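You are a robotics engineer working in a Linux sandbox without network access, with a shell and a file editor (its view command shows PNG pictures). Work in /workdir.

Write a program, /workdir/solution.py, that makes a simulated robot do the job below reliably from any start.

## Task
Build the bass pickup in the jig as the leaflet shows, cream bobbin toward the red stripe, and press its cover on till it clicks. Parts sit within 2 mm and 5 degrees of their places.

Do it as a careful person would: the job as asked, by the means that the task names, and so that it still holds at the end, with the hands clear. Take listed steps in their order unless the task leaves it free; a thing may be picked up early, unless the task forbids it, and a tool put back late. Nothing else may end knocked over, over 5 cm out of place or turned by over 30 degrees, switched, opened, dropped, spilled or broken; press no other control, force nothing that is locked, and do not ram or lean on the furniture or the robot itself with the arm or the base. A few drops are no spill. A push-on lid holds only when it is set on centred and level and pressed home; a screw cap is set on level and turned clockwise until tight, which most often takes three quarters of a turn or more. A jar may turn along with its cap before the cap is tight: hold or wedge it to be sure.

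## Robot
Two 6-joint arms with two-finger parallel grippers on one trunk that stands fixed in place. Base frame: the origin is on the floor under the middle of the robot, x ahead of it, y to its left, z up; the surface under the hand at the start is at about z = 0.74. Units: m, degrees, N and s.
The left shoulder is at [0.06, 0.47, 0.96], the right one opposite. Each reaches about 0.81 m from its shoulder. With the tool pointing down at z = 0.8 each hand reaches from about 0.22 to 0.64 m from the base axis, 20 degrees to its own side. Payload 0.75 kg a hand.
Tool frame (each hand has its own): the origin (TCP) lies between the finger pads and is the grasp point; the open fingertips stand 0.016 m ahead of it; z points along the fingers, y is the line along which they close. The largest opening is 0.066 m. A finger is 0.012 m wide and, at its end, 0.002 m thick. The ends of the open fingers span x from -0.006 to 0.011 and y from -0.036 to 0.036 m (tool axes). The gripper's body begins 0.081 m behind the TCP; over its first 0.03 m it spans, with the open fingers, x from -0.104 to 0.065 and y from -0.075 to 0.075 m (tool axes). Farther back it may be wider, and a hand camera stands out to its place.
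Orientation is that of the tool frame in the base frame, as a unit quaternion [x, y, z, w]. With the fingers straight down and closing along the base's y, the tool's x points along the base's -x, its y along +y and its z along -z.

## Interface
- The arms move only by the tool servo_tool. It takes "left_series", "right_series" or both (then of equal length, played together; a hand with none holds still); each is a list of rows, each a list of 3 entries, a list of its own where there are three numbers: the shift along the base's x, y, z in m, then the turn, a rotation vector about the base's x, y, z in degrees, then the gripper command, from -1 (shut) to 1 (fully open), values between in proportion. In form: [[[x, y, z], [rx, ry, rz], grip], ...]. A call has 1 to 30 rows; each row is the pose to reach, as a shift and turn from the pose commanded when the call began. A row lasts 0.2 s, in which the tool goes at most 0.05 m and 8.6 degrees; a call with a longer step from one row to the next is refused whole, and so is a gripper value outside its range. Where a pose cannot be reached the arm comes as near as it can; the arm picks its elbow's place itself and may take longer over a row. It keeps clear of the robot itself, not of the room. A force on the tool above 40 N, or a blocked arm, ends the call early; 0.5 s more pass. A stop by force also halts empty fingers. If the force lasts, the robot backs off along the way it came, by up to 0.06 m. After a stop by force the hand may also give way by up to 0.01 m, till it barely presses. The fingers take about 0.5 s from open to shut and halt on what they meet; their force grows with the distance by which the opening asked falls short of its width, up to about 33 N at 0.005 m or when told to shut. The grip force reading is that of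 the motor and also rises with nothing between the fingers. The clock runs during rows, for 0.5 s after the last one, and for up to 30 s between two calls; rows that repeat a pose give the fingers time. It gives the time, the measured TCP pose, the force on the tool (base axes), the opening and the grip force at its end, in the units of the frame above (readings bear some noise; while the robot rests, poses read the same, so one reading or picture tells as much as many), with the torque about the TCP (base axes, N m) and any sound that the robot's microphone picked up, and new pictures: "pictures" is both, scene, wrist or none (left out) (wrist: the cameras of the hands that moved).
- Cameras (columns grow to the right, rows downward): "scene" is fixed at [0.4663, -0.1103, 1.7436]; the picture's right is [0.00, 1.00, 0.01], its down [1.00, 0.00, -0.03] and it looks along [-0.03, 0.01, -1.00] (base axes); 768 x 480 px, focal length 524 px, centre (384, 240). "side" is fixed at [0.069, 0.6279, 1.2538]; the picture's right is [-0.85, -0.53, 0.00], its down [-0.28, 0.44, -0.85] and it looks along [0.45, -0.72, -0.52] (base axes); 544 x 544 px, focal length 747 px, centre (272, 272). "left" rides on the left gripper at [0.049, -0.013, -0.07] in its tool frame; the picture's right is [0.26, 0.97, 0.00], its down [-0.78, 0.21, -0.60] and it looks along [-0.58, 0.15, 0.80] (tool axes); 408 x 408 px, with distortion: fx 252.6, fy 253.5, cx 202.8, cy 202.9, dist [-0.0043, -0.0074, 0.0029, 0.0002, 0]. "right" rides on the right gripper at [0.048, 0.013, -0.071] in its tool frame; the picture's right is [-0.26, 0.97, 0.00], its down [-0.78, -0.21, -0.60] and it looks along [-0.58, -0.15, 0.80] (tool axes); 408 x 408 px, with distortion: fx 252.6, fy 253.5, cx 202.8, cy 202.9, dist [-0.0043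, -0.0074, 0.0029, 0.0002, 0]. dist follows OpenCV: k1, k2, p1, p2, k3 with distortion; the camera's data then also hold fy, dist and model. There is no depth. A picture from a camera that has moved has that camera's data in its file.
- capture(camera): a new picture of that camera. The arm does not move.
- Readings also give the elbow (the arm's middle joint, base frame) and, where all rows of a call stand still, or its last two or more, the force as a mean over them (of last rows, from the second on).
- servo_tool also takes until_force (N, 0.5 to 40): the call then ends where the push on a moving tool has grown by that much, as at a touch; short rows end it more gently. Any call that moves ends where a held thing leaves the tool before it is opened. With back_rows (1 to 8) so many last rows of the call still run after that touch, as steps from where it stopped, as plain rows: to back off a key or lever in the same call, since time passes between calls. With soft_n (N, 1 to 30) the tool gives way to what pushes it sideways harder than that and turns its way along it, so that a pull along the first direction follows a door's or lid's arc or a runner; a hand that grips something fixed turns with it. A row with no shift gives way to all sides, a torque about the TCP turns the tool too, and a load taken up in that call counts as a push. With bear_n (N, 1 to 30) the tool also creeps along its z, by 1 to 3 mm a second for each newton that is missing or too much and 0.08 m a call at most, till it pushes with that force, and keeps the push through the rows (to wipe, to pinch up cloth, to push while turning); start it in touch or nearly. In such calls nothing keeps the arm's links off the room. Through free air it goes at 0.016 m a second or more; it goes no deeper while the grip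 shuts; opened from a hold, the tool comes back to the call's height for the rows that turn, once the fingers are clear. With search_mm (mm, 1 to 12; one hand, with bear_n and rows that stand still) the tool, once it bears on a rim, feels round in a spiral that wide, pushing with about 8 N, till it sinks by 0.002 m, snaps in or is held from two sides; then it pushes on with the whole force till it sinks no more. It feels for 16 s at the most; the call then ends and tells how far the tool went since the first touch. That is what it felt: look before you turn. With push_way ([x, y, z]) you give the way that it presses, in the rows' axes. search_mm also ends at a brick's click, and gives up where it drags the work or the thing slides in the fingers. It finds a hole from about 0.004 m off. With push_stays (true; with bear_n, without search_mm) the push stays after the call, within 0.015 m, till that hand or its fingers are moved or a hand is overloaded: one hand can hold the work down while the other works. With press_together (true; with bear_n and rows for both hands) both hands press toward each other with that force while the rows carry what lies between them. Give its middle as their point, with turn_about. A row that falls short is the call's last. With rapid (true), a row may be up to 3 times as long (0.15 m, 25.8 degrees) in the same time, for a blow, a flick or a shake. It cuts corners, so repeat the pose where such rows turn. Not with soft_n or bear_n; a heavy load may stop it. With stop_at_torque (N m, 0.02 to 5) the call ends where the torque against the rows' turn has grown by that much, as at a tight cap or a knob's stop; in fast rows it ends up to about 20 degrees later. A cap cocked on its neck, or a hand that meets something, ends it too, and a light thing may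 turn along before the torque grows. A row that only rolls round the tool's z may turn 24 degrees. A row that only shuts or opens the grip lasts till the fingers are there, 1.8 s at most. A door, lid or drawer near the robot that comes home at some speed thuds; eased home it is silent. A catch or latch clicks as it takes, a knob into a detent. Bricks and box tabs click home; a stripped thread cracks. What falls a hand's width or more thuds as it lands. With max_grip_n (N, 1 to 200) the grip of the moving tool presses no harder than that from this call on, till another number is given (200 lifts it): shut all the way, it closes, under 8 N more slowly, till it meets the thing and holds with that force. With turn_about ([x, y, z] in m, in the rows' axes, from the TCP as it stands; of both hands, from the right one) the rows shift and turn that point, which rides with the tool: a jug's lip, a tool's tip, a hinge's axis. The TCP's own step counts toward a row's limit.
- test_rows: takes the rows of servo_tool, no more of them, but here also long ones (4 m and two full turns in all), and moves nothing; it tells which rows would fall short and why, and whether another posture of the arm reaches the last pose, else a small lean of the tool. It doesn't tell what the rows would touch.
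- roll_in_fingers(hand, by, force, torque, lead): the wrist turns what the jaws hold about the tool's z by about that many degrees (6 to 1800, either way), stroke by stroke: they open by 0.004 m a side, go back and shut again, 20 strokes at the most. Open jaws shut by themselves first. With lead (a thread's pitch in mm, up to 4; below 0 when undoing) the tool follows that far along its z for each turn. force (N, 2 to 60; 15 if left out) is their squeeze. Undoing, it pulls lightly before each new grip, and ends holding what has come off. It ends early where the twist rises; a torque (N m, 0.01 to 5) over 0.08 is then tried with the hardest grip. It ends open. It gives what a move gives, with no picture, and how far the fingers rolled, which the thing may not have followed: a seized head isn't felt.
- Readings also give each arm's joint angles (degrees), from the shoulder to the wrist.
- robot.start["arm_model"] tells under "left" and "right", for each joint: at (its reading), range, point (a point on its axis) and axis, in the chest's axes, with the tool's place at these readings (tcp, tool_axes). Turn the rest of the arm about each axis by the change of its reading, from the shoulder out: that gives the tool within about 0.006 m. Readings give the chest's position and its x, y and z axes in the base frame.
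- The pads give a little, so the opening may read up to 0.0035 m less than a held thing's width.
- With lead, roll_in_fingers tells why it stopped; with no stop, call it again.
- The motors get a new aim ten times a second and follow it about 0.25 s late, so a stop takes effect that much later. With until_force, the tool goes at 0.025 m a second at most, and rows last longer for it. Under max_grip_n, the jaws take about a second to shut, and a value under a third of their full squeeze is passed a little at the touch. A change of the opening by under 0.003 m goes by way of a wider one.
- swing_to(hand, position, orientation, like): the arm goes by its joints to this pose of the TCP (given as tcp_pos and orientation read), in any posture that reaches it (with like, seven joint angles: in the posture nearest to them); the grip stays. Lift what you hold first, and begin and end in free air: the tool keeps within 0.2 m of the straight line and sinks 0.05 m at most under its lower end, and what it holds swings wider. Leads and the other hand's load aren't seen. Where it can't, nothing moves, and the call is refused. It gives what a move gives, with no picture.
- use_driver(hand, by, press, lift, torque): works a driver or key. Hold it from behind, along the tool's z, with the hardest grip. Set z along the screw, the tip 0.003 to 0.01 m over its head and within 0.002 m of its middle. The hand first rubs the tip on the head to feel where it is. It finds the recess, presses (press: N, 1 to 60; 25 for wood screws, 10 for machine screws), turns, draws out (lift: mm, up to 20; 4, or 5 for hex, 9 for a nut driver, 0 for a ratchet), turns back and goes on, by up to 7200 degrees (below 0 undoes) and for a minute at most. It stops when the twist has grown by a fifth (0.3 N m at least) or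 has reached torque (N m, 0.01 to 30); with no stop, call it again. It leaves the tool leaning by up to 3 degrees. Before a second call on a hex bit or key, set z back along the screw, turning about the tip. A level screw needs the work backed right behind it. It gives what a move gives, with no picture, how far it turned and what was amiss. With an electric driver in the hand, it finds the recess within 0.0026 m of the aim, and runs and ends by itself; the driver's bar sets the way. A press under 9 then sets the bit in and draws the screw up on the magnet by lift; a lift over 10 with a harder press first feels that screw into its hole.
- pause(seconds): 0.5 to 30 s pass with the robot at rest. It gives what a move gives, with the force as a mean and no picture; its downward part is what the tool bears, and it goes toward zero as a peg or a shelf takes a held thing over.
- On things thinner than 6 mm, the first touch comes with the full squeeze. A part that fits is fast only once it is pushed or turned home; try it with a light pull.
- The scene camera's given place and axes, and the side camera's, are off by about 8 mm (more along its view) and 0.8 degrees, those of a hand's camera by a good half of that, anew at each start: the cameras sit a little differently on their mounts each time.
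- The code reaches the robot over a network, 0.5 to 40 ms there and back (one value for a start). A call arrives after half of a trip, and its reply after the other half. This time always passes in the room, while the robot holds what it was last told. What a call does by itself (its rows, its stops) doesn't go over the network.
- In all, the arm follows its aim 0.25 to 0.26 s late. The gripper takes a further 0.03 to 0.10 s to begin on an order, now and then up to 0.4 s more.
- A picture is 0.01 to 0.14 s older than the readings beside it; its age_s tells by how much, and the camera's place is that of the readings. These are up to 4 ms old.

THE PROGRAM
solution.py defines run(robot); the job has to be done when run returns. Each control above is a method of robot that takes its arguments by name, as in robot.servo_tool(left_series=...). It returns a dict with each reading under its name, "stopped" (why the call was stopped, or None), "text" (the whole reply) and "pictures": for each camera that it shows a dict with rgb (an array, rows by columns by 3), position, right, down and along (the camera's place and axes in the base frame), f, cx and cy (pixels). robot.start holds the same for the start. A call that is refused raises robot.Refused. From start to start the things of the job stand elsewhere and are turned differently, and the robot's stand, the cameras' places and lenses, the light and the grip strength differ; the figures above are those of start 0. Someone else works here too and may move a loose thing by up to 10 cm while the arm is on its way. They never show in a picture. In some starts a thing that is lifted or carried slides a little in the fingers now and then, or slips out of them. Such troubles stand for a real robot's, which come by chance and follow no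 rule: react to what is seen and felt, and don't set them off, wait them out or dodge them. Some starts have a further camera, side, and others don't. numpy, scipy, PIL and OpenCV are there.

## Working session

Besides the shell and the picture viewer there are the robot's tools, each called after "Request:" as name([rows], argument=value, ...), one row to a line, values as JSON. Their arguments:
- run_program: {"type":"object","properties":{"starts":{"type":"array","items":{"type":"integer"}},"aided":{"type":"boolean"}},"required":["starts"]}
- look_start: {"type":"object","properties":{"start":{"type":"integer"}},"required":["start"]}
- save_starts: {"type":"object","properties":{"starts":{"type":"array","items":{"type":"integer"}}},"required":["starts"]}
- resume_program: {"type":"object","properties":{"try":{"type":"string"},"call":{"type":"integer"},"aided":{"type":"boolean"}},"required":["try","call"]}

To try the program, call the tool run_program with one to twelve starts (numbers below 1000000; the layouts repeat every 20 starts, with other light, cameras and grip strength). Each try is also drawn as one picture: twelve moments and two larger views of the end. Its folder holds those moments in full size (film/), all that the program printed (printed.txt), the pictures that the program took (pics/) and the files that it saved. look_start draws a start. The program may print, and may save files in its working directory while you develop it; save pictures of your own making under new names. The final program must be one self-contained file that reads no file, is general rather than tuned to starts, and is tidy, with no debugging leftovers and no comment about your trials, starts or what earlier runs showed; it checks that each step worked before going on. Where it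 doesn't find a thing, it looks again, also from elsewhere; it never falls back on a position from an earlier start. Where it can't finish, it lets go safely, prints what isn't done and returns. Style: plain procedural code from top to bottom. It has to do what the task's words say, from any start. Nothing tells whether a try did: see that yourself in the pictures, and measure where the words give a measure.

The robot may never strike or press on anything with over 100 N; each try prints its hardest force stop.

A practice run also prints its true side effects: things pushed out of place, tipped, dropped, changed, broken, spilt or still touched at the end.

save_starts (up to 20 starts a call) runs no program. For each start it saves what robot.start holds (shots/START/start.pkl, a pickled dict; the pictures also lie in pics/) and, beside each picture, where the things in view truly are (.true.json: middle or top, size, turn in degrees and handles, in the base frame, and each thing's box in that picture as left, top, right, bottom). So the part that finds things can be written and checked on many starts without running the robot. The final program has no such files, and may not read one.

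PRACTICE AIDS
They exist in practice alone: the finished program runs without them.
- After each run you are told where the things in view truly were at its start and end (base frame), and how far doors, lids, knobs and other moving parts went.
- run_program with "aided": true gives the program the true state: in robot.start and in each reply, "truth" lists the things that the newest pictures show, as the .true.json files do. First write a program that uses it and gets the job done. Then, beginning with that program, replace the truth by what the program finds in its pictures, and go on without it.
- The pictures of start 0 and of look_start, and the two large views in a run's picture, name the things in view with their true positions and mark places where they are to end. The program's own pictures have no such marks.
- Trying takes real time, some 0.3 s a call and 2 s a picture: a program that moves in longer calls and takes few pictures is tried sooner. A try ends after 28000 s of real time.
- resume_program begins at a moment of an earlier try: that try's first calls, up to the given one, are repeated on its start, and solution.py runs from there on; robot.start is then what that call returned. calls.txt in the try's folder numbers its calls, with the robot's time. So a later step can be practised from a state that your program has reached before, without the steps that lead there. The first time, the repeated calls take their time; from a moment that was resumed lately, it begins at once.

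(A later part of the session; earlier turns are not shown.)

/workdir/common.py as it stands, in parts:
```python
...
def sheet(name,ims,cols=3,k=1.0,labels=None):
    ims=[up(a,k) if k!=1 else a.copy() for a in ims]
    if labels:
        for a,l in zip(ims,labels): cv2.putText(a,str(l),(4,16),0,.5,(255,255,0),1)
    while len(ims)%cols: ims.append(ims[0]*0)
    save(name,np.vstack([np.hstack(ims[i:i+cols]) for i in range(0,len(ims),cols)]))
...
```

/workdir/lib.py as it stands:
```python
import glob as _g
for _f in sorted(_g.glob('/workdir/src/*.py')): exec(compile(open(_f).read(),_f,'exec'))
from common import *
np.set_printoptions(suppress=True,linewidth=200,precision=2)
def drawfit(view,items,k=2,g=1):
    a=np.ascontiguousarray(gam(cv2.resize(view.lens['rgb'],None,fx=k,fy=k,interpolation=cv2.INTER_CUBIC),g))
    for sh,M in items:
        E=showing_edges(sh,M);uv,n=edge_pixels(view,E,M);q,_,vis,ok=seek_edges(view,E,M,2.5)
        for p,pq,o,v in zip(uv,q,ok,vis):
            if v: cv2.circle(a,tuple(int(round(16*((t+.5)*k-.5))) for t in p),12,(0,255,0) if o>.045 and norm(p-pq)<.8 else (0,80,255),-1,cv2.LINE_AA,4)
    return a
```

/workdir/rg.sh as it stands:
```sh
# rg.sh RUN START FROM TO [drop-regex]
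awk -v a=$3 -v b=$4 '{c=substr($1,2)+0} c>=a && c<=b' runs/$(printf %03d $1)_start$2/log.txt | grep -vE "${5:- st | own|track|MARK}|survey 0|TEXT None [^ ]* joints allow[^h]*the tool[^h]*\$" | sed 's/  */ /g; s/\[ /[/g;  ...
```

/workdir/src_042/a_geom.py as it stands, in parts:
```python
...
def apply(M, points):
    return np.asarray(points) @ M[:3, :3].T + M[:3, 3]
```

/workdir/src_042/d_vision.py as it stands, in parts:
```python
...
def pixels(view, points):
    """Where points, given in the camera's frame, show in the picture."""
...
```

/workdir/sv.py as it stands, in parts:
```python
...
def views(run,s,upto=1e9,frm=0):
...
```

Request:
run_program(starts=[120,121,122,123,124,125,126,127,128,129,130,131])

```text
start 120: the program ran to its end; ended at 1337 s after 1027 calls; force stops 0; side effects: none; picture: runs/042_start120/film.png
truly, at the start (base frame, m): pickup base plate middle [0.39, -0.328, 0.762], turned 75.0 degrees; ferrite bar middle [0.463, -0.335, 0.757], turned -86.0 degrees; spacer strip middle [0.498, -0.332, 0.757], turned -86.0 degrees; spacer strip middle [0.529, -0.33, 0.757], turned -86.0 degrees; cream bobbin middle [0.507, 0.081, 0.746], turned 109.0 degrees; gold pole piece middle [0.607, -0.018, 0.752], turned 19.0 degrees; gold pole piece middle [0.438, -0.043, 0.752], turned 79.0 degrees; gold pole piece middle [0.351, 0.21, 0.752], turned -38.0 degrees; gold pole piece middle [0.457, 0.002, 0.752], turned 164.0 degrees; gold pole piece middle [0.41, -0.056, 0.752], turned 173.0 degrees; black bobbin middle [0.578, 0.096, 0.746], turned 87.0 degrees; silver pole piece middle [0.432, 0.267, 0.752], turned 112.0 degrees; silver pole piece middle [0.481, 0.222, 0.752], turned -19.0 degrees; silver pole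 piece middle [0.34, 0.241, 0.752], turned -109.0 degrees; silver pole piece middle [0.39, 0.014, 0.752], turned -129.0 degrees; silver pole piece middle [0.529, 0.243, 0.752], turned 61.0 degrees
truly, at the end (base frame, m): pickup base plate middle [0.528, -0.09, 0.766], turned 90.0 degrees; ferrite bar middle [0.528, -0.09, 0.763], turned -90.0 degrees; spacer strip middle [0.509, -0.09, 0.763], turned -90.0 degrees; spacer strip middle [0.546, -0.089, 0.763], turned -90.0 degrees; cream bobbin middle [0.517, -0.09, 0.773], turned 90.0 degrees; gold pole piece middle [0.516, -0.073, 0.772], turned 80.0 degrees; gold pole piece middle [0.516, -0.124, 0.772], turned 167.0 degrees; gold pole piece middle [0.517, -0.056, 0.772], turned -98.0 degrees; gold pole piece middle [0.517, -0.107, 0.772], turned 178.0 degrees; gold pole piece middle [0.517, -0.09, 0.772], turned -39.0 degrees; black bobbin middle [0.538, -0.09, 0.773], turned 90.0 degrees; silver pole piece middle [0.538, -0.073, 0.772], turned -115.0 degrees; silver pole piece middle [0.539, -0.107, 0.772], turned 147.0 degrees; silver pole piece middle [0.539, -0.056, 0.772], turned -82.0 degrees; silver pole piece middle [0.539, -0.124, 0.772], turned 142.0 degrees; silver pole piece middle [0.538, -0.09, 0.772], turned -105.0 degrees
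The pickup is built, and its cover has clicked on.

start 121: the program ran to its end; ended at 1044 s after 861 calls; force stops 0; side effects: none; picture: runs/042_start121/film.png
truly, at the start (base frame, m): pickup base plate middle [0.343, -0.271, 0.762], turned -75.0 degrees; ferrite bar middle [0.403, -0.255, 0.757], turned -75.0 degrees; spacer strip middle [0.437, -0.247, 0.757], turned -75.0 degrees; spacer strip middle [0.467, -0.239, 0.757], turned -75.0 degrees; cream bobbin middle [0.433, 0.313, 0.746], turned 32.0 degrees; gold pole piece middle [0.288, 0.022, 0.752], turned 17.0 degrees; gold pole piece middle [0.552, 0.017, 0.752], turned -53.0 degrees; gold pole piece middle [0.289, -0.041, 0.752], turned 151.0 degrees; gold pole piece middle [0.347, -0.058, 0.752], turned 89.0 degrees; gold pole piece middle [0.396, -0.085, 0.752], turned -179.0 degrees; black bobbin middle [0.486, 0.148, 0.746], turned -68.0 degrees; silver pole piece middle [0.377, -0.001, 0.752], turned -157.0 degrees; silver pole piece middle [0.538, 0.203, 0.752], turned 103.0 degrees; silver pole piece middle [0.464, 0.225, 0.752], turned 180.0 degrees; silver pole piece middle [0.401, 0.028, 0.752], turned -89.0 degrees; silver pole piece middle [0.375, -0.035, 0.752], turned -56.0 degrees
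truly, at the end (base frame, m): pickup base plate middle [0.477, -0.04, 0.766], turned 90.0 degrees; ferrite bar middle [0.476, -0.041, 0.763], turned 90.0 degrees; spacer strip middle [0.458, -0.04, 0.763], turned 90.0 degrees; spacer strip middle [0.495, -0.04, 0.763], turned 90.0 degrees; cream bobbin middle [0.465, -0.04, 0.773], turned 90.0 degrees; gold pole piece middle [0.466, -0.007, 0.772], turned -13.0 degrees; gold pole piece middle [0.465, -0.057, 0.772], turned -66.0 degrees; gold pole piece middle [0.466, -0.024, 0.772], turned 138.0 degrees; gold pole piece middle [0.465, -0.04, 0.772], turned -17.0 degrees; gold pole piece middle [0.465, -0.074, 0.772], turned -28.0 degrees; black bobbin middle [0.487, -0.04, 0.773], turned -90.0 degrees; silver pole piece middle [0.487, -0.041, 0.772], turned -173.0 degrees; silver pole piece middle [0.487, -0.023, 0.772], turned 165.0 degrees; silver pole piece middle [0.487, -0.006, 0.772], turned -107.0 degrees; silver pole piece middle [0.487, -0.074, 0.772], turned -103.0 degrees; silver pole piece middle [0.487, -0.058, 0.772], turned -101.0 degrees
Trying again: the fingers didn't close on the base plate as they should.
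The pickup is built, and its cover has clicked on.

start 122: the program ran to its end; ended at 1109 s after 889 calls; force stops 0; side effects: none; picture: runs/042_start122/film.png
truly, at the start (base frame, m): pickup base plate middle [0.364, -0.031, 0.759], turned -13.0 degrees; ferrite bar middle [0.376, -0.263, 0.757], turned -94.0 degrees; spacer strip middle [0.411, -0.265, 0.757], turned -94.0 degrees; spacer strip middle [0.442, -0.268, 0.757], turned -94.0 degrees; cream bobbin middle [0.374, 0.014, 0.746], turned -79.0 degrees; gold pole piece middle [0.455, 0.071, 0.752], turned -35.0 degrees; gold pole piece middle [0.403, 0.277, 0.752], turned 47.0 degrees; gold pole piece middle [0.503, 0.081, 0.752], turned 88.0 degrees; gold pole piece middle [0.432, 0.153, 0.752], turned 176.0 degrees; gold pole piece middle [0.553, 0.145, 0.752], turned 125.0 degrees; black bobbin middle [0.524, 0.225, 0.746], turned -97.0 degrees; silver pole piece middle [0.294, 0.124, 0.752], turned 133.0 degrees; silver pole piece middle [0.405, -0.145, 0.752], turned -77.0 degrees; silver pole piece middle [0.289, 0.043, 0.752], turned -84.0 degrees; silver pole piece middle [0.332, 0.315, 0.752], turned -149.0 degrees; silver pole piece middle [0.475, 0.151, 0.752], turned -146.0 degrees
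truly, at the end (base frame, m): pickup base plate middle [0.477, -0.04, 0.766], turned 90.0 degrees; ferrite bar middle [0.477, -0.04, 0.763], turned 90.0 degrees; spacer strip middle [0.459, -0.04, 0.763], turned 90.0 degrees; spacer strip middle [0.496, -0.04, 0.763], turned 90.0 degrees; cream bobbin middle [0.466, -0.04, 0.773], turned -90.0 degrees; gold pole piece middle [0.466, -0.074, 0.772], turned 9.0 degrees; gold pole piece middle [0.466, -0.006, 0.772], turned 122.0 degrees; gold pole piece middle [0.466, -0.057, 0.772], turned 133.0 degrees; gold pole piece middle [0.466, -0.04, 0.772], turned -48.0 degrees; gold pole piece middle [0.466, -0.023, 0.772], turned 95.0 degrees; black bobbin middle [0.488, -0.04, 0.773], turned -90.0 degrees; silver pole piece middle [0.488, -0.023, 0.772], turned 58.0 degrees; silver pole piece middle [0.488, -0.074, 0.772], turned -30.0 degrees; silver pole piece middle [0.488, -0.04, 0.772], turned -128.0 degrees; silver pole piece middle [0.489, -0.006, 0.772], turned -116.0 degrees; silver pole piece middle [0.488, -0.057, 0.772], turned -70.0 degrees
The pickup is built, and its cover has clicked on.

start 123: the program ran to its end; ended at 1133 s after 966 calls; force stops 0; side effects: none; picture: runs/042_start123/film.png
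truly, at the start (base frame, m): pickup base plate middle [0.395, -0.305, 0.762], turned -81.0 degrees; ferrite bar middle [0.456, -0.295, 0.757], turned -81.0 degrees; spacer strip middle [0.491, -0.29, 0.757], turned -81.0 degrees; spacer strip middle [0.521, -0.285, 0.757], turned -81.0 degrees; cream bobbin middle [0.471, 0.057, 0.746], turned -17.0 degrees; gold pole piece middle [0.568, 0.022, 0.752], turned -80.0 degrees; gold pole piece middle [0.29, -0.12, 0.752], turned -165.0 degrees; gold pole piece middle [0.446, 0.183, 0.752], turned 165.0 degrees; gold pole piece middle [0.305, -0.04, 0.752], turned -30.0 degrees; gold pole piece middle [0.439, 0.105, 0.752], turned -60.0 degrees; black bobbin middle [0.549, 0.211, 0.746], turned 44.0 degrees; silver pole piece middle [0.564, 0.116, 0.752], turned -106.0 degrees; silver pole piece middle [0.296, 0.152, 0.752], turned -92.0 degrees; silver pole piece middle [0.45, 0.21, 0.752], turned 36.0 degrees; silver pole piece middle [0.282, 0.049, 0.752], turned -101.0 degrees; silver pole piece middle [0.369, -0.041, 0.752], turned 35.0 degrees
truly, at the end (base frame, m): pickup base plate middle [0.477, -0.09, 0.766], turned 90.0 degrees; ferrite bar middle [0.477, -0.09, 0.763], turned -90.0 degrees; spacer strip middle [0.458, -0.09, 0.763], turned -90.0 degrees; spacer strip middle [0.495, -0.091, 0.763], turned -90.0 degrees; cream bobbin middle [0.465, -0.09, 0.773], turned -90.0 degrees; gold pole piece middle [0.465, -0.124, 0.772], turned -50.0 degrees; gold pole piece middle [0.465, -0.091, 0.772], turned 14.0 degrees; gold pole piece middle [0.465, -0.056, 0.772], turned -107.0 degrees; gold pole piece middle [0.466, -0.108, 0.772], turned 91.0 degrees; gold pole piece middle [0.465, -0.074, 0.772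], turned 30.0 degrees; black bobbin middle [0.487, -0.091, 0.773], turned 90.0 degrees; silver pole piece middle [0.487, -0.108, 0.772], turned -75.0 degrees; silver pole piece middle [0.488, -0.057, 0.772], turned -121.0 degrees; silver pole piece middle [0.488, -0.074, 0.772], turned 65.0 degrees; silver pole piece middle [0.487, -0.091, 0.772], turned -90.0 degrees; silver pole piece middle [0.487, -0.124, 0.772], turned 157.0 degrees
Trying again: the black bobbin isn't where it was.
The pickup is built, and its cover has clicked on.

start 124: the program ran to its end; ended at 1420 s after 1213 calls; force stops 0; side effects: none; picture: runs/042_start124/film.png
truly, at the start (base frame, m): pickup base plate middle [0.426, -0.308, 0.762], turned -101.0 degrees; ferrite bar middle [0.487, -0.32, 0.757], turned -101.0 degrees; spacer strip middle [0.521, -0.327, 0.757], turned -101.0 degrees; spacer strip middle [0.552, -0.332, 0.757], turned -101.0 degrees; cream bobbin middle [0.346, -0.267, 0.746], turned -105.0 degrees; gold pole piece middle [0.469, -0.033, 0.752], turned 6.0 degrees; gold pole piece middle [0.484, 0.016, 0.752], turned -84.0 degrees; gold pole piece middle [0.309, 0.206, 0.752], turned 75.0 degrees; gold pole piece middle [0.385, 0.213, 0.752], turned -109.0 degrees; gold pole piece middle [0.393, -0.08, 0.752], turned -8.0 degrees; black bobbin middle [0.486, 0.132, 0.746], turned 170.0 degrees; silver pole piece middle [0.329, -0.165, 0.752], turned 50.0 degrees; silver pole piece middle [0.366, -0.063, 0.752], turned -123.0 degrees; silver pole piece middle [0.289, -0.175, 0.752], turned 143.0 degrees; silver pole piece middle [0.292, 0.023, 0.752], turned 40.0 degrees; silver pole piece middle [0.531, -0.036, 0.752], turned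 8.0 degrees
truly, at the end (base frame, m): pickup base plate middle [0.477, -0.14, 0.766], turned -90.0 degrees; ferrite bar middle [0.477, -0.14, 0.763], turned -90.0 degrees; spacer strip middle [0.495, -0.14, 0.763], turned -90.0 degrees; spacer strip middle [0.458, -0.141, 0.763], turned 90.0 degrees; cream bobbin middle [0.465, -0.14, 0.773], turned -90.0 degrees; gold pole piece middle [0.466, -0.157, 0.772], turned 143.0 degrees; gold pole piece middle [0.465, -0.14, 0.772], turned 140.0 degrees; gold pole piece middle [0.465, -0.106, 0.772], turned -169.0 degrees; gold pole piece middle [0.465, -0.123, 0.772], turned 0.0 degrees; gold pole piece middle [0.465, -0.174, 0.772], turned -117.0 degrees; black bobbin middle [0.487, -0.14, 0.773], turned -90.0 degrees; silver pole piece middle [0.487, -0.141, 0.772], turned -53.0 degrees; silver pole piece middle [0.488, -0.158, 0.772], turned 28.0 degrees; silver pole piece middle [0.488, -0.106, 0.772], turned 9.0 degrees; silver pole piece middle [0.487, -0.124, 0.772], turned -93.0 degrees; silver pole piece middle [0.488, -0.174, 0.772], turned -122.0 degrees
Trying again: the black bobbin isn't between the fingers.
Trying again: the left arm stopped in row 1 (left hand): the held thing left the tool.
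Trying again: the black bobbin doesn't sit right.
Trying again: no loose silver pole is in sight.
The pickup is built, and its cover has clicked on.

start 125: the program ran to its end; ended at 1035 s after 836 calls; force stops 0; side effects: none; picture: runs/042_start125/film.png
truly, at the start (base frame, m): pickup base plate middle [0.346, -0.042, 0.756], turned -82.0 degrees; ferrite bar middle [0.406, -0.39, 0.757], turned -58.0 degrees; spacer strip middle [0.435, -0.371, 0.757], turned -58.0 degrees; spacer strip middle [0.462, -0.355, 0.757], turned -58.0 degrees; cream bobbin middle [0.554, -0.103, 0.746], turned -94.0 degrees; gold pole piece middle [0.46, 0.141, 0.752], turned 36.0 degrees; gold pole piece middle [0.319, 0.037, 0.752], turned 65.0 degrees; gold pole piece middle [0.454, 0.074, 0.752], turned -123.0 degrees; gold pole piece middle [0.609, 0.1, 0.752], turned 161.0 degrees; gold pole piece middle [0.358, -0.169, 0.752], turned -61.0 degrees; black bobbin middle [0.512, 0.023, 0.746], turned -177.0 degrees; silver pole piece middle [0.32, -0.221, 0.752], turned 20.0 degrees; silver pole piece middle [0.543, 0.079, 0.752], turned 140.0 degrees; silver pole piece middle [0.437, -0.024, 0.752], turned 40.0 degrees; silver pole piece middle [0.291, 0.016, 0.752], turned 158.0 degrees; silver pole piece middle [0.334, -0.131, 0.752], turned -79.0 degrees
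truly, at the end (base frame, m): pickup base plate middle [0.477, -0.14, 0.766], turned -90.0 degrees; ferrite bar middle [0.477, -0.139, 0.763], turned -90.0 degrees; spacer strip middle [0.459, -0.14, 0.763], turned 90.0 degrees; spacer strip middle [0.495, -0.139, 0.763], turned 90.0 degrees; cream bobbin middle [0.466, -0.14, 0.773], turned -90.0 degrees; gold pole piece middle [0.466, -0.123, 0.772], turned 80.0 degrees; gold pole piece middle [0.466, -0.14, 0.772], turned -164.0 degrees; gold pole piece middle [0.466, -0.157, 0.772], turned 103.0 degrees; gold pole piece middle [0.466, -0.106, 0.772], turned -169.0 degrees; gold pole piece middle [0.466, -0.174, 0.772], turned 165.0 degrees; black bobbin middle [0.488, -0.14, 0.773], turned -90.0 degrees; silver pole piece middle [0.488, -0.14, 0.772], turned -176.0 degrees; silver pole piece middle [0.488, -0.123, 0.772], turned -10.0 degrees; silver pole piece middle [0.488, -0.174, 0.772], turned -95.0 degrees; silver pole piece middle [0.488, -0.106, 0.772], turned -63.0 degrees; silver pole piece middle [0.488, -0.157, 0.772], turned 132.0 degrees
The pickup is built, and its cover has clicked on.

start 126: the program ran to its end; ended at 1062 s after 882 calls; force stops 0; side effects: none; picture: runs/042_start126/film.png
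truly, at the start (base frame, m): pickup base plate middle [0.372, -0.07, 0.748], turned -95.0 degrees; ferrite bar middle [0.483, -0.249, 0.757], turned -96.0 degrees; spacer strip middle [0.518, -0.253, 0.757], turned -96.0 degrees; spacer strip middle [0.549, -0.257, 0.757], turned -96.0 degrees; cream bobbin middle [0.517, 0.202, 0.746], turned -78.0 degrees; gold pole piece middle [0.379, 0.251, 0.752], turned -137.0 degrees; gold pole piece middle [0.294, 0.221, 0.752], turned -68.0 degrees; gold pole piece middle [0.548, -0.127, 0.752], turned 180.0 degrees; gold pole piece middle [0.418, 0.228, 0.752], turned -87.0 degrees; gold pole piece middle [0.551, 0.03, 0.752], turned -30.0 degrees; black bobbin middle [0.564, -0.041, 0.746], turned 87.0 degrees; silver pole piece middle [0.48, 0.004, 0.752], turned -162.0 degrees; silver pole piece middle [0.374, -0.174, 0.752], turned 94.0 degrees; silver pole piece middle [0.292, -0.059, 0.752], turned -44.0 degrees; silver pole piece middle [0.333, -0.215, 0.752], turned -40.0 degrees; silver pole piece middle [0.359, 0.005, 0.752], turned -50.0 degrees
truly, at the end (base frame, m): pickup base plate middle [0.477, -0.089, 0.766], turned -90.0 degrees; ferrite bar middle [0.477, -0.089, 0.763], turned 90.0 degrees; spacer strip middle [0.496, -0.09, 0.763], turned 90.0 degrees; spacer strip middle [0.459, -0.089, 0.763], turned 90.0 degrees; cream bobbin middle [0.466, -0.09, 0.773], turned -90.0 degrees; gold pole piece middle [0.466, -0.072, 0.772], turned -93.0 degrees; gold pole piece middle [0.466, -0.056, 0.772], turned -23.0 degrees; gold pole piece middle [0.466, -0.123, 0.772], turned 74.0 degrees; gold pole piece middle [0.466, -0.089, 0.772], turned -13.0 degrees; gold pole piece middle [0.466, -0.106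, 0.772], turned 2.0 degrees; black bobbin middle [0.488, -0.09, 0.773], turned 90.0 degrees; silver pole piece middle [0.488, -0.124, 0.772], turned 135.0 degrees; silver pole piece middle [0.488, -0.107, 0.772], turned 124.0 degrees; silver pole piece middle [0.488, -0.073, 0.772], turned -73.0 degrees; silver pole piece middle [0.488, -0.056, 0.772], turned 63.0 degrees; silver pole piece middle [0.488, -0.09, 0.772], turned -21.0 degrees
The pickup is built, and its cover has clicked on.

start 127: the program ran to its end; ended at 1201 s after 1006 calls; force stops 0; side effects: none; picture: runs/042_start127/film.png
truly, at the start (base frame, m): pickup base plate middle [0.394, -0.363, 0.762], turned -80.0 degrees; ferrite bar middle [0.455, -0.352, 0.757], turned -80.0 degrees; spacer strip middle [0.49, -0.346, 0.757], turned -80.0 degrees; spacer strip middle [0.52, -0.341, 0.757], turned -80.0 degrees; cream bobbin middle [0.644, 0.172, 0.746], turned 56.0 degrees; gold pole piece middle [0.435, -0.047, 0.752], turned -76.0 degrees; gold pole piece middle [0.392, 0.184, 0.752], turned 57.0 degrees; gold pole piece middle [0.536, 0.129, 0.752], turned -138.0 degrees; gold pole piece middle [0.558, -0.268, 0.752], turned -23.0 degrees; gold pole piece middle [0.525, 0.033, 0.752], turned 128.0 degrees; black bobbin middle [0.429, -0.222, 0.746], turned 89.0 degrees; silver pole piece middle [0.348, 0.158, 0.752], turned -19.0 degrees; silver pole piece middle [0.559, -0.031, 0.752], turned -33.0 degrees; silver pole piece middle [0.436, -0.1, 0.752], turned 66.0 degrees; silver pole piece middle [0.384, -0.113, 0.752], turned -131.0 degrees; silver pole piece middle [0.483, -0.028, 0.752], turned -69.0 degrees
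truly, at the end (base frame, m): pickup base plate middle [0.527, -0.14, 0.766], turned 90.0 degrees; ferrite bar middle [0.527, -0.14, 0.763], turned 90.0 degrees; spacer strip middle [0.509, -0.14, 0.763], turned 90.0 degrees; spacer strip middle [0.546, -0.14, 0.763], turned 90.0 degrees; cream bobbin middle [0.517, -0.14, 0.773], turned 90.0 degrees; gold pole piece middle [0.516, -0.174, 0.772], turned -16.0 degrees; gold pole piece middle [0.516, -0.106, 0.772], turned -137.0 degrees; gold pole piece middle [0.516, -0.123, 0.772], turned 164.0 degrees; gold pole piece middle [0.516, -0.157, 0.772], turned 126.0 degrees; gold pole piece middle [0.516, -0.14, 0.772], turned -155.0 degrees; black bobbin middle [0.538, -0.14, 0.773], turned 90.0 degrees; silver pole piece middle [0.538, -0.106, 0.772], turned -21.0 degrees; silver pole piece middle [0.538, -0.174, 0.772], turned 0.0 degrees; silver pole piece middle [0.538, -0.157, 0.772], turned -141.0 degrees; silver pole piece middle [0.538, -0.123, 0.772], turned -162.0 degrees; silver pole piece middle [0.538, -0.14, 0.772], turned -26.0 degrees
The pickup is built, and its cover has clicked on.

start 128: the program ran to its end; ended at 1208 s after 972 calls; force stops 0; side effects: none; picture: runs/042_start128/film.png
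truly, at the start (base frame, m): pickup base plate middle [0.399, -0.167, 0.748], turned -63.0 degrees; ferrite bar middle [0.388, -0.309, 0.757], turned -82.0 degrees; spacer strip middle [0.422, -0.305, 0.757], turned -82.0 degrees; spacer strip middle [0.453, -0.3, 0.757], turned -82.0 degrees; cream bobbin middle [0.555, -0.071, 0.746], turned -102.0 degrees; gold pole piece middle [0.287, -0.071, 0.752], turned 87.0 degrees; gold pole piece middle [0.387, -0.082, 0.752], turned 41.0 degrees; gold pole piece middle [0.392, -0.049, 0.752], turned 81.0 degrees; gold pole piece middle [0.561, 0.019, 0.752], turned -175.0 degrees; gold pole piece middle [0.438, 0.116, 0.752], turned -66.0 degrees; black bobbin middle [0.513, 0.164, 0.746], turned 9.0 degrees; silver pole piece middle [0.447, 0.056, 0.752], turned -71.0 degrees; silver pole piece middle [0.349, -0.05, 0.752], turned -173.0 degrees; silver pole piece middle [0.567, 0.104, 0.752], turned -171.0 degrees; silver pole piece middle [0.305, -0.031, 0.752], turned -6.0 degrees; silver pole piece middle [0.393, 0.211, 0.745], turned 0.0 degrees
truly, at the end (base frame, m): pickup base plate middle [0.477, -0.09, 0.766], turned 90.0 degrees; ferrite bar middle [0.477, -0.09, 0.763], turned 90.0 degrees; spacer strip middle [0.459, -0.09, 0.763], turned 90.0 degrees; spacer strip middle [0.496, -0.09, 0.763], turned 90.0 degrees; cream bobbin middle [0.466, -0.09, 0.773], turned -90.0 degrees; gold pole piece middle [0.466, -0.056, 0.772], turned 103.0 degrees; gold pole piece middle [0.466, -0.124, 0.772], turned 89.0 degrees; gold pole piece middle [0.466, -0.107, 0.772], turned 109.0 degrees; gold pole piece middle [0.466, -0.09, 0.772], turned -176.0 degrees; gold pole piece middle [0.466, -0.073, 0.772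], turned 26.0 degrees; black bobbin middle [0.488, -0.09, 0.773], turned -90.0 degrees; silver pole piece middle [0.488, -0.107, 0.772], turned -174.0 degrees; silver pole piece middle [0.488, -0.124, 0.772], turned -114.0 degrees; silver pole piece middle [0.488, -0.073, 0.772], turned -165.0 degrees; silver pole piece middle [0.488, -0.09, 0.772], turned -177.0 degrees; silver pole piece middle [0.488, -0.056, 0.772], turned 115.0 degrees
Trying again: the silver pole doesn't go into its place.
The pickup is built, and its cover has clicked on.

start 129: the program ran to its end; ended at 1170 s after 998 calls; force stops 0; side effects: none; picture: runs/042_start129/film.png
truly, at the start (base frame, m): pickup base plate middle [0.305, -0.197, 0.759], turned 60.0 degrees; ferrite bar middle [0.387, -0.186, 0.757], turned -118.0 degrees; spacer strip middle [0.418, -0.202, 0.757], turned -118.0 degrees; spacer strip middle [0.445, -0.217, 0.757], turned -118.0 degrees; cream bobbin middle [0.534, 0.426, 0.746], turned -90.0 degrees; gold pole piece middle [0.301, 0.047, 0.752], turned 28.0 degrees; gold pole piece middle [0.658, 0.296, 0.752], turned -130.0 degrees; gold pole piece middle [0.289, 0.274, 0.752], turned -82.0 degrees; gold pole piece middle [0.304, 0.239, 0.752], turned -155.0 degrees; gold pole piece middle [0.468, 0.274, 0.752], turned 42.0 degrees; black bobbin middle [0.507, 0.163, 0.746], turned -15.0 degrees; silver pole piece middle [0.301, 0.166, 0.752], turned 46.0 degrees; silver pole piece middle [0.463, 0.22, 0.752], turned -136.0 degrees; silver pole piece middle [0.382, 0.027, 0.752], turned -48.0 degrees; silver pole piece middle [0.354, 0.085, 0.752], turned -30.0 degrees; silver pole piece middle [0.346, 0.057, 0.752],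 turned 43.0 degrees
truly, at the end (base frame, m): pickup base plate middle [0.477, 0.06, 0.766], turned -90.0 degrees; ferrite bar middle [0.477, 0.059, 0.763], turned 90.0 degrees; spacer strip middle [0.496, 0.059, 0.763], turned 90.0 degrees; spacer strip middle [0.459, 0.06, 0.763], turned 90.0 degrees; cream bobbin middle [0.466, 0.059, 0.773], turned 90.0 degrees; gold pole piece middle [0.466, 0.026, 0.772], turned 74.0 degrees; gold pole piece middle [0.466, 0.077, 0.772], turned -103.0 degrees; gold pole piece middle [0.466, 0.093, 0.772], turned 38.0 degrees; gold pole piece middle [0.466, 0.059, 0.772], turned -39.0 degrees; gold pole piece middle [0.466, 0.043, 0.772], turned 71.0 degrees; black bobbin middle [0.488, 0.059, 0.773], turned -90.0 degrees; silver pole piece middle [0.488, 0.093, 0.772], turned -117.0 degrees; silver pole piece middle [0.488, 0.076, 0.772], turned 165.0 degrees; silver pole piece middle [0.488, 0.025, 0.772], turned 70.0 degrees; silver pole piece middle [0.488, 0.043, 0.772], turned 30.0 degrees; silver pole piece middle [0.488, 0.059, 0.772], turned 139.0 degrees
Trying again: the fingers didn't close on the base plate as they should.
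The pickup is built, and its cover has clicked on.

start 130: the program ran to its end; ended at 1135 s after 901 calls; force stops 0; side effects: none; picture: runs/042_start130/film.png
truly, at the start (base frame, m): pickup base plate middle [0.547, -0.113, 0.748], turned 89.0 degrees; ferrite bar middle [0.455, -0.276, 0.757], turned -76.0 degrees; spacer strip middle [0.489, -0.267, 0.757], turned -76.0 degrees; spacer strip middle [0.519, -0.26, 0.757], turned -76.0 degrees; cream bobbin middle [0.585, 0.273, 0.746], turned 137.0 degrees; gold pole piece middle [0.529, 0.085, 0.752], turned 5.0 degrees; gold pole piece middle [0.346, 0.314, 0.752], turned 5.0 degrees; gold pole piece middle [0.318, 0.274, 0.752], turned -13.0 degrees; gold pole piece middle [0.388, -0.016, 0.752], turned -81.0 degrees; gold pole piece middle [0.428, 0.104, 0.752], turned -88.0 degrees; black bobbin middle [0.495, 0.149, 0.746], turned -34.0 degrees; silver pole piece middle [0.453, 0.211, 0.752], turned -3.0 degrees; silver pole piece middle [0.291, 0.071, 0.752], turned -47.0 degrees; silver pole piece middle [0.488, 0.217, 0.752], turned 178.0 degrees; silver pole piece middle [0.405, 0.034, 0.752], turned -150.0 degrees; silver pole piece middle [0.392, 0.275, 0.752], turned 110.0 degrees
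truly, at the end (base frame, m): pickup base plate middle [0.477, -0.04, 0.766], turned 90.0 degrees; ferrite bar middle [0.477, -0.04, 0.763], turned 90.0 degrees; spacer strip middle [0.458, -0.04, 0.763], turned 90.0 degrees; spacer strip middle [0.495, -0.04, 0.763], turned 90.0 degrees; cream bobbin middle [0.466, -0.04, 0.773], turned 90.0 degrees; gold pole piece middle [0.466, -0.057, 0.772], turned 36.0 degrees; gold pole piece middle [0.466, -0.006, 0.772], turned 18.0 degrees; gold pole piece middle [0.466, -0.023, 0.772], turned -164.0 degrees; gold pole piece middle [0.466, -0.074, 0.772], turned 39.0 degrees; gold pole piece middle [0.466, -0.04, 0.772], turned 18.0 degrees; black bobbin middle [0.488, -0.04, 0.773], turned -90.0 degrees; silver pole piece middle [0.488, -0.04, 0.772], turned -140.0 degrees; silver pole piece middle [0.488, -0.057, 0.772], turned -134.0 degrees; silver pole piece middle [0.488, -0.023, 0.772], turned -120.0 degrees; silver pole piece middle [0.488, -0.074, 0.772], turned -120.0 degrees; silver pole piece middle [0.487, -0.006, 0.772], turned 142.0 degrees
Trying again: the silver pole doesn't go into its place.
The pickup is built, and its cover has clicked on.

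start 131: the program ran to its end; ended at 1077 s after 855 calls; force stops 0; side effects: none; picture: runs/042_start131/film.png
truly, at the start (base frame, m): pickup base plate middle [0.362, -0.019, 0.748], turned 96.0 degrees; ferrite bar middle [0.384, -0.278, 0.757], turned -111.0 degrees; spacer strip middle [0.416, -0.291, 0.757], turned -111.0 degrees; spacer strip middle [0.445, -0.302, 0.757], turned -111.0 degrees; cream bobbin middle [0.469, 0.122, 0.746], turned -80.0 degrees; gold pole piece middle [0.572, 0.252, 0.752], turned -122.0 degrees; gold pole piece middle [0.532, -0.032, 0.752], turned -26.0 degrees; gold pole piece middle [0.551, 0.099, 0.752], turned 78.0 degrees; gold pole piece middle [0.525, 0.192, 0.752], turned -17.0 degrees; gold pole piece middle [0.396, 0.057, 0.752], turned -171.0 degrees; black bobbin middle [0.312, 0.022, 0.746], turned 92.0 degrees; silver pole piece middle [0.298, -0.126, 0.752], turned -48.0 degrees; silver pole piece middle [0.427, 0.145, 0.752], turned -58.0 degrees; silver pole piece middle [0.444, 0.216, 0.752], turned -35.0 degrees; silver pole piece middle [0.42, 0.284, 0.752], turned 63.0 degrees; silver pole piece middle [0.296, 0.202, 0.752], turned 107.0 degrees
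truly, at the end (base frame, m): pickup base plate middle [0.477, -0.04, 0.766], turned 90.0 degrees; ferrite bar middle [0.477, -0.039, 0.763], turned 90.0 degrees; spacer strip middle [0.496, -0.039, 0.763], turned 90.0 degrees; spacer strip middle [0.459, -0.039, 0.763], turned 90.0 degrees; cream bobbin middle [0.466, -0.039, 0.773], turned -90.0 degrees; gold pole piece middle [0.466, -0.005, 0.772], turned -138.0 degrees; gold pole piece middle [0.466, -0.073, 0.772], turned -13.0 degrees; gold pole piece middle [0.466, -0.04, 0.772], turned 46.0 degrees; gold pole piece middle [0.466, -0.022, 0.772], turned -90.0 degrees; gold pole piece middle [0.466, -0.056, 0.772], turned 141.0 degrees; black bobbin middle [0.488, -0.04, 0.773], turned 90.0 degrees; silver pole piece middle [0.488, -0.057, 0.772], turned 56.0 degrees; silver pole piece middle [0.488, -0.074, 0.772], turned 12.0 degrees; silver pole piece middle [0.488, -0.04, 0.772], turned 13.0 degrees; silver pole piece middle [0.488, -0.006, 0.772], turned 90.0 degrees; silver pole piece middle [0.488, -0.023, 0.772], turned 13.0 degrees
Trying again: the silver pole doesn't go into its place.
The pickup is built, and its cover has clicked on.
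```

```bash
cd /workdir && python st.py 042 700
```

```text
042_start120 | 86 baR -0.5 | 123 feR -0.1 | 157 spR 0.0 | 206 spR -0.2 | 248 blL> | 273 blR -0.2 | 325 crL> | 347 crR -0.0 | 396 siR -3.0 | 438 siL> | 467 siR -0.4 | 515 siL> | 554 siR -1.6 | 598 siL> | 624 siR -1.0 | 669 siL -2.0 | 726 goR -0.1 | 767 goR -0.9 | 813 goR -2.1 | 858 goR -1.4 | 900 goL -1.0 | 947 coR -2.6 (0.4,1.7) *snap press | 1027
042_start121 | 87 baR !miss {base14.91} | 112 baR -0.6 | 147 feR -0.0 | 189 spR -0.1 | 224 spR -0.9 | 268 blL -0.2 | 317 crL -0.2 | 365 siR -0.9 | 402 siR -0.5 | 445 siR -1.1 | 483 siL -0.9 | 524 siL -2.2 | 576 goR -1.4 | 625 goL -0.2 | 662 goR -2.1 | 707 goR -1.0 | 760 goR -4.0 | 808 coR -3.0 *snap | 861
042_start122 | 80 baR -0.6 | 121 feR -0.2 | 179 spR w1.6 -1.5 | 233 spR -0.1 | 268 blL -0.0 | 305 crR -0.4 | 342 siR -1.7 | 393 siL -0.3 | 434 siR -2.1 | 480 siR -2.0 | 523 siL 7.4 -3.7 | 577 goL -0.3 | 633 goL -0.5 | 690 goL -0.5 | 733 goL -0.9 | 768 goL -0.5 | 815 coR -0.1 (0.8,2.0) *snap press | 889
042_start123 | 86 baR -0.8 | 134 feR -1.0 (0.3,2.1) | 172 spR -0.1 | 204 spR w5.1 1.5 -1.9 | 263 blL !gone {rack-0.90} | 308 blL 0.7 | 356 crL -1.1 (1.3,0.5) | 406 siR -4.0 | 448 siL -1.6 | 495 siR -1.0 | 534 siL 7.0 -0.2 | 589 siR -0.3 | 624 goL -3.5 | 670 goR -0.1 | 733 goR 6.9 -1.8 | 785 goL 4.3 -2.8 | 859 goL -1.7 | 906 coR -2.1 (0.9,2.0) *snap press | 966
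042_start124 | 75 baR -0.8 | 109 feR -1.7 | 156 spR 0.3 | 200 spR -0.8 | 236 blL> !grip !slip | 253 blL> | 281 blR w4.5 1.0 (2.8,6.0) (2.3,5.5) !sit {rack-0.86 blac26.49} | 388 blR -0.2 | 429 crR -0.1 | 470 siR -0.2 | 507 siR -1.2 | 544 siR -1.3 | 612 siR -1.4 !unseen {rack-0.86 silv-0.74} {silv-0.93} | 717 siR 5.4 -0.3 | 796 goR -2.5 | 841 goR -0.8 | 922 goR -1.3 | 997 goL -3.2 | 1033 goL -0.1 | 1077 coR> LEAF7.4 LEAF-0.9 LEAF5.9 | 1126 coR -0.8 (0.5,2.1) *snap press | 1213
042_start125 | 75 baR -0.1 | 105 feR -0.4 | 141 spR -1.3 | 178 spR -0.4 | 224 blR -0.1 | 258 crR -0.6 | 292 siR -0.0 | 329 siR -0.4 | 371 siR -1.1 | 407 siL> | 435 siR -2.4 | 482 siR -1.1 | 530 goR -1.0 | 569 goR -1.7 | 612 goR -1.7 | 660 goL -2.5 | 696 goL 4.9 -2.2 | 765 coR -0.3 (0.8,1.8) *snap press | 836
042_start126 | 81 baR -0.6 | 118 feR -0.2 | 175 spR -0.5 | 212 spR -0.0 | 248 blR LEAF7.6 -0.1 | 308 crL -0.5 | 355 siR -2.1 | 399 siR -2.3 | 438 siR -0.3 | 502 siR -1.4 | 543 siR -2.4 | 585 goR -0.6 | 629 goL -1.7 | 691 goL -1.3 | 732 goL -1.9 | 774 goL -0.2 (0.2,1.6) | 820 coR -1.2 (0.8,1.7) *snap press | 882
042_start127 | 75 baR -0.9 | 120 feR w4.4 4.2 -0.6 | 179 spR -0.6 | 214 spR -0.3 | 261 blR -0.1 | 292 crL> | 317 crR -0.7 | 355 siR -0.6 | 401 siR -3.5 | 437 siR -0.2 | 486 siR -0.3 | 536 siR -0.2 | 594 goR -1.6 | 657 goR -0.6 | 705 goR -1.9 | 759 goL> | 779 goR 7.6 -0.2 | 843 goL> | 874 goR -0.4 | 922 coR -1.4 (0.5,1.9) *snap press | 1006
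042_start128 | 84 baR -1.1 | 122 feR -1.0 | 164 spR -0.3 | 201 spR -0.0 | 237 blL 0.2 (1.1,3.3) press | 292 crR -0.1 | 333 siR -1.1 | 387 siR -2.0 | 439 siR 6.2 6.5 !nogo | 506 siR -2.7 | 549 siL -0.8 (0.3,-1.7) {Lsilv-0.83} | 617 siL | 639 siR -4.1 | 669 goR -1.6 | 712 goR -2.0 | 762 goL -2.4 | 807 goL -2.4 {gold-0.93} | 862 goR -2.8 | 904 coR -0.9 (0.4,1.8) *snap press | 972
042_start129 | 74 baR> !miss | 98 baR -0.5 | 143 feR -0.7 | 205 spR -0.6 | 258 spR -0.1 | 296 blL -0.3 | 342 crL -1.1 (1.8,0.3) | 399 siL -2.7 | 451 siL -1.9 | 503 siL 8.1 -0.8 | 587 siL -0.1 | 634 siL -0.2 | 672 goL -0.1 | 720 goL -0.8 | 778 goL -0.9 | 834 goL -0.8 {gold-0.90} | 887 goL -0.2 | 922 coR -0.6 (1.5,2.2) *snap press | 998
042_start130 | 84 baR -0.8 | 130 feR -0.3 | 164 spR -0.5 | 194 spR -0.7 | 234 blL 0.0 | 280 crL -0.2 | 314 siR -1.0 | 365 siR -0.2 | 417 siL 8.5 8.4 !nogo | 492 siR -1.2 | 533 siL -0.6 | 566 siL -2.3 (0.4,1.8) | 612 goR -0.5 | 653 goL -1.0 | 691 goL -3.6 | 736 goL -0.5 | 779 goL -0.4 (0.5,2.7) | 829 coR -1.0 (0.3,2.0) *snap press | 901
042_start131 | 78 baR -1.0 | 111 feR -0.0 | 156 spR -0.1 | 204 spR -0.7 | 243 blR -0.2 | 278 crL 0.2 | 315 siL -1.7 | 356 siR -0.4 | 394 siL -2.4 | 432 siL 8.6 8.7 !nogo | 497 siR -2.4 | 539 siL -0.1 | 573 goR -1.8 | 611 goR -0.9 | 649 goL -1.7 | 700 goL -0.3 | 742 goL -1.5 | 782 coR -0.5 (0.8,1.9) *snap press | 855
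```

View /workdir/runs/042_start124/film.png

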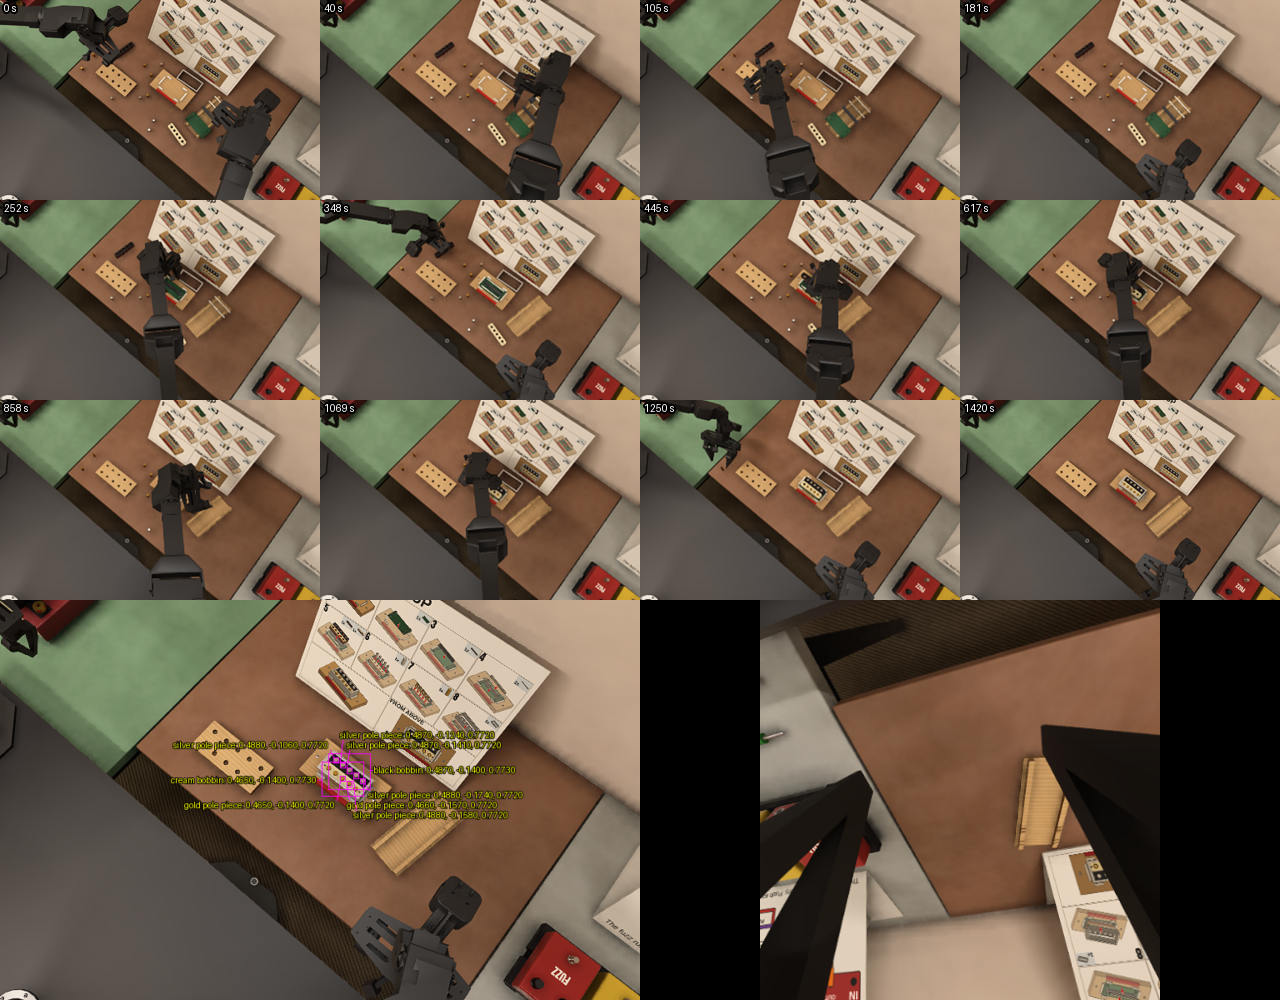

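```bash
cd /workdir && W=140 ./rg.sh 42 128 440 500 " st | own|MARK|slide"; W=140 ./rg.sh 42 130 417 485 " st | own|MARK|slide"; W=140 ./rg.sh 42 131 432 490 " st | own|MARK|slide"
```

```text
442 #163 locate silver pole 30/30 [-0.73 -0.83 0 0 0 0.]
448 gripped 8.1 23.9 [-0.18 -0.05 0.62 -0.29 0.06 0.11]
451 #164 fresh silver pole 13/21 [1.76 -0.59 0 0 0 -0.]
455 #165 hold silver pole 7/22 [-0.04 -0.04 -1.81 0 0 0.]
455 #166 track 270/308 [0.97 0.07 0.51 -0.39 -0.06 -0.01]
459 #167 hold silver pole 7/22 [-0.14 0.04 0.02 0 0 -0.]
459 #168 track 263/291 [0.12 0.02 0.26 -0.34 -0.04 -0.09]
469 peck 19 9.8 6.2 [-0.76 0.26 -16.05 -0.17 -0.26 0.18]
478 #169 hold silver pole 7/22 [-0.15 0.06 2.78 0 0 0.]
478 #170 track 264/292 [0.09 0.13 0.2 -0.15 0.05 -0.03]
493 peck 19 12.6 6.5 [-0.86 -0.42 -19.05 -0.39 -0.03 0.02]
494 TROUBLE the silver pole doesn't go into its place
417 #173 track 287/364 [0.19 -0.03 0.49 -0.15 0.06 0.05]
417 #174 seated silver pole 30/30 [-0.31 0.08 -0.52 0 0 -0.]
417 result 0.3188858461772392 -0.5244341342527135 False
417 plan silver pole 1.7 left [-10. -3. 28. 39. 5. -161.] [491. -36. 760. 0 0 -74.] True
423 #175 locate silver pole 30/30 [0.52 -0.11 -0.01 0 0. -0.]
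432 gripped 7.8 23.3 [-1.04 0.67 -0.53 0.09 0.11 -0.03]
435 #176 fresh silver pole 10/15 [-0.01 0.14 0 0 0 -0.]
441 #177 hold silver pole 9/13 [-0.09 0.13 -0.04 0 0 0.]
441 #178 track 210/230 [-0.18 -0.03 0.19 -0.21 0 -0.35]
445 #179 hold silver pole 10/15 [0.04 0.02 0.81 0 0 0.]
445 #180 track 204/226 [-0.16 -0.19 0.29 -0.2 -0.03 0.01]
465 peck 19 11.3 8.5 [0.01 1.12 -19.8 0.18 0.01 -0.01]
468 #181 hold silver pole 10/15 [0. 0.06 0.47 0 0 0.]
468 #182 track 211/229 [-0.13 0 0.42 -0.09 -0.13 -0.05]
478 peck 19 11.7 8.4 [-0.45 1.13 -20.14 0.16 0.01 0.08]
479 TROUBLE the silver pole doesn't go into its place
432 #180 track 345/443 [0.46 -0.01 -0.16 -0.32 0.29 0.1]
432 #181 seated silver pole 30/30 [-0.26 -0.36 -0.09 0 0 0.]
432 result 0.44336188588930875 -0.09466117182104251 False
432 plan silver pole 1.9 left [-3. -10. 28. 25. 19. -103.] [496. -25. 760. 0 0 -135.] True
437 #182 locate silver pole 30/30 [-0.1 0.17 -0.01 0 0. -0.]
442 gripped 8.0 23.7 [-0.42 1.02 0.14 0.59 0.1 0.25]
445 #183 fresh silver pole 9/14 [-0.39 -0.03 0 0 0 -0.]
450 #184 hold silver pole 9/14 [-0.05 0.05 -0.05 0 0 0.]
450 #185 track 207/222 [0.01 -0.46 0.27 -0.32 0.1 -0.02]
455 #186 hold silver pole 9/14 [-0.07 0.02 0.37 0 0 0.]
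455 #187 track 203/220 [-0.03 -0.03 0.2 -0.32 0.11 0.12]
461 peck 19 11.4 8.6 [-1.11 0.2 -20.06 0.27 -0.1 0.15]
466 #188 hold silver pole 9/14 [-0.03 -0.01 0.06 0 0 -0.]
466 #189 track 210/224 [-0.28 0.41 -0.13 -0.33 0.01 -0.04]
480 peck 19 11.5 8.7 [-1.57 1.5 -20.17 0.75 -0.06 -0.09]
481 TROUBLE the silver pole doesn't go into its place
```

```bash
cd /workdir && cat > t73.py <<'E'
from sv import *
ims=[];labs=[]
for s,ns in ((128,(163,164,167)),(130,(175,176,179)),(131,(182,183,186))):
    V=views(42,s,max(ns),min(ns))
    for n in ns:
        v=V[n];sh,M=v.items[0];k=4;u=(pixels(v,apply(M,(0,0,16)))*k).astype(int)
        im=np.pad(drawfit(v,v.items,k,.7),((200,200),(200,200),(0,0)))
        ims.append(im[u[1]+40:u[1]+360,u[0]+40:u[0]+360]);labs.append(f'{s} {n}')
sheet('a',ims,3,1,labs)
E
rm -f v/a.png; python t73.py
```

```text
(no output)
```

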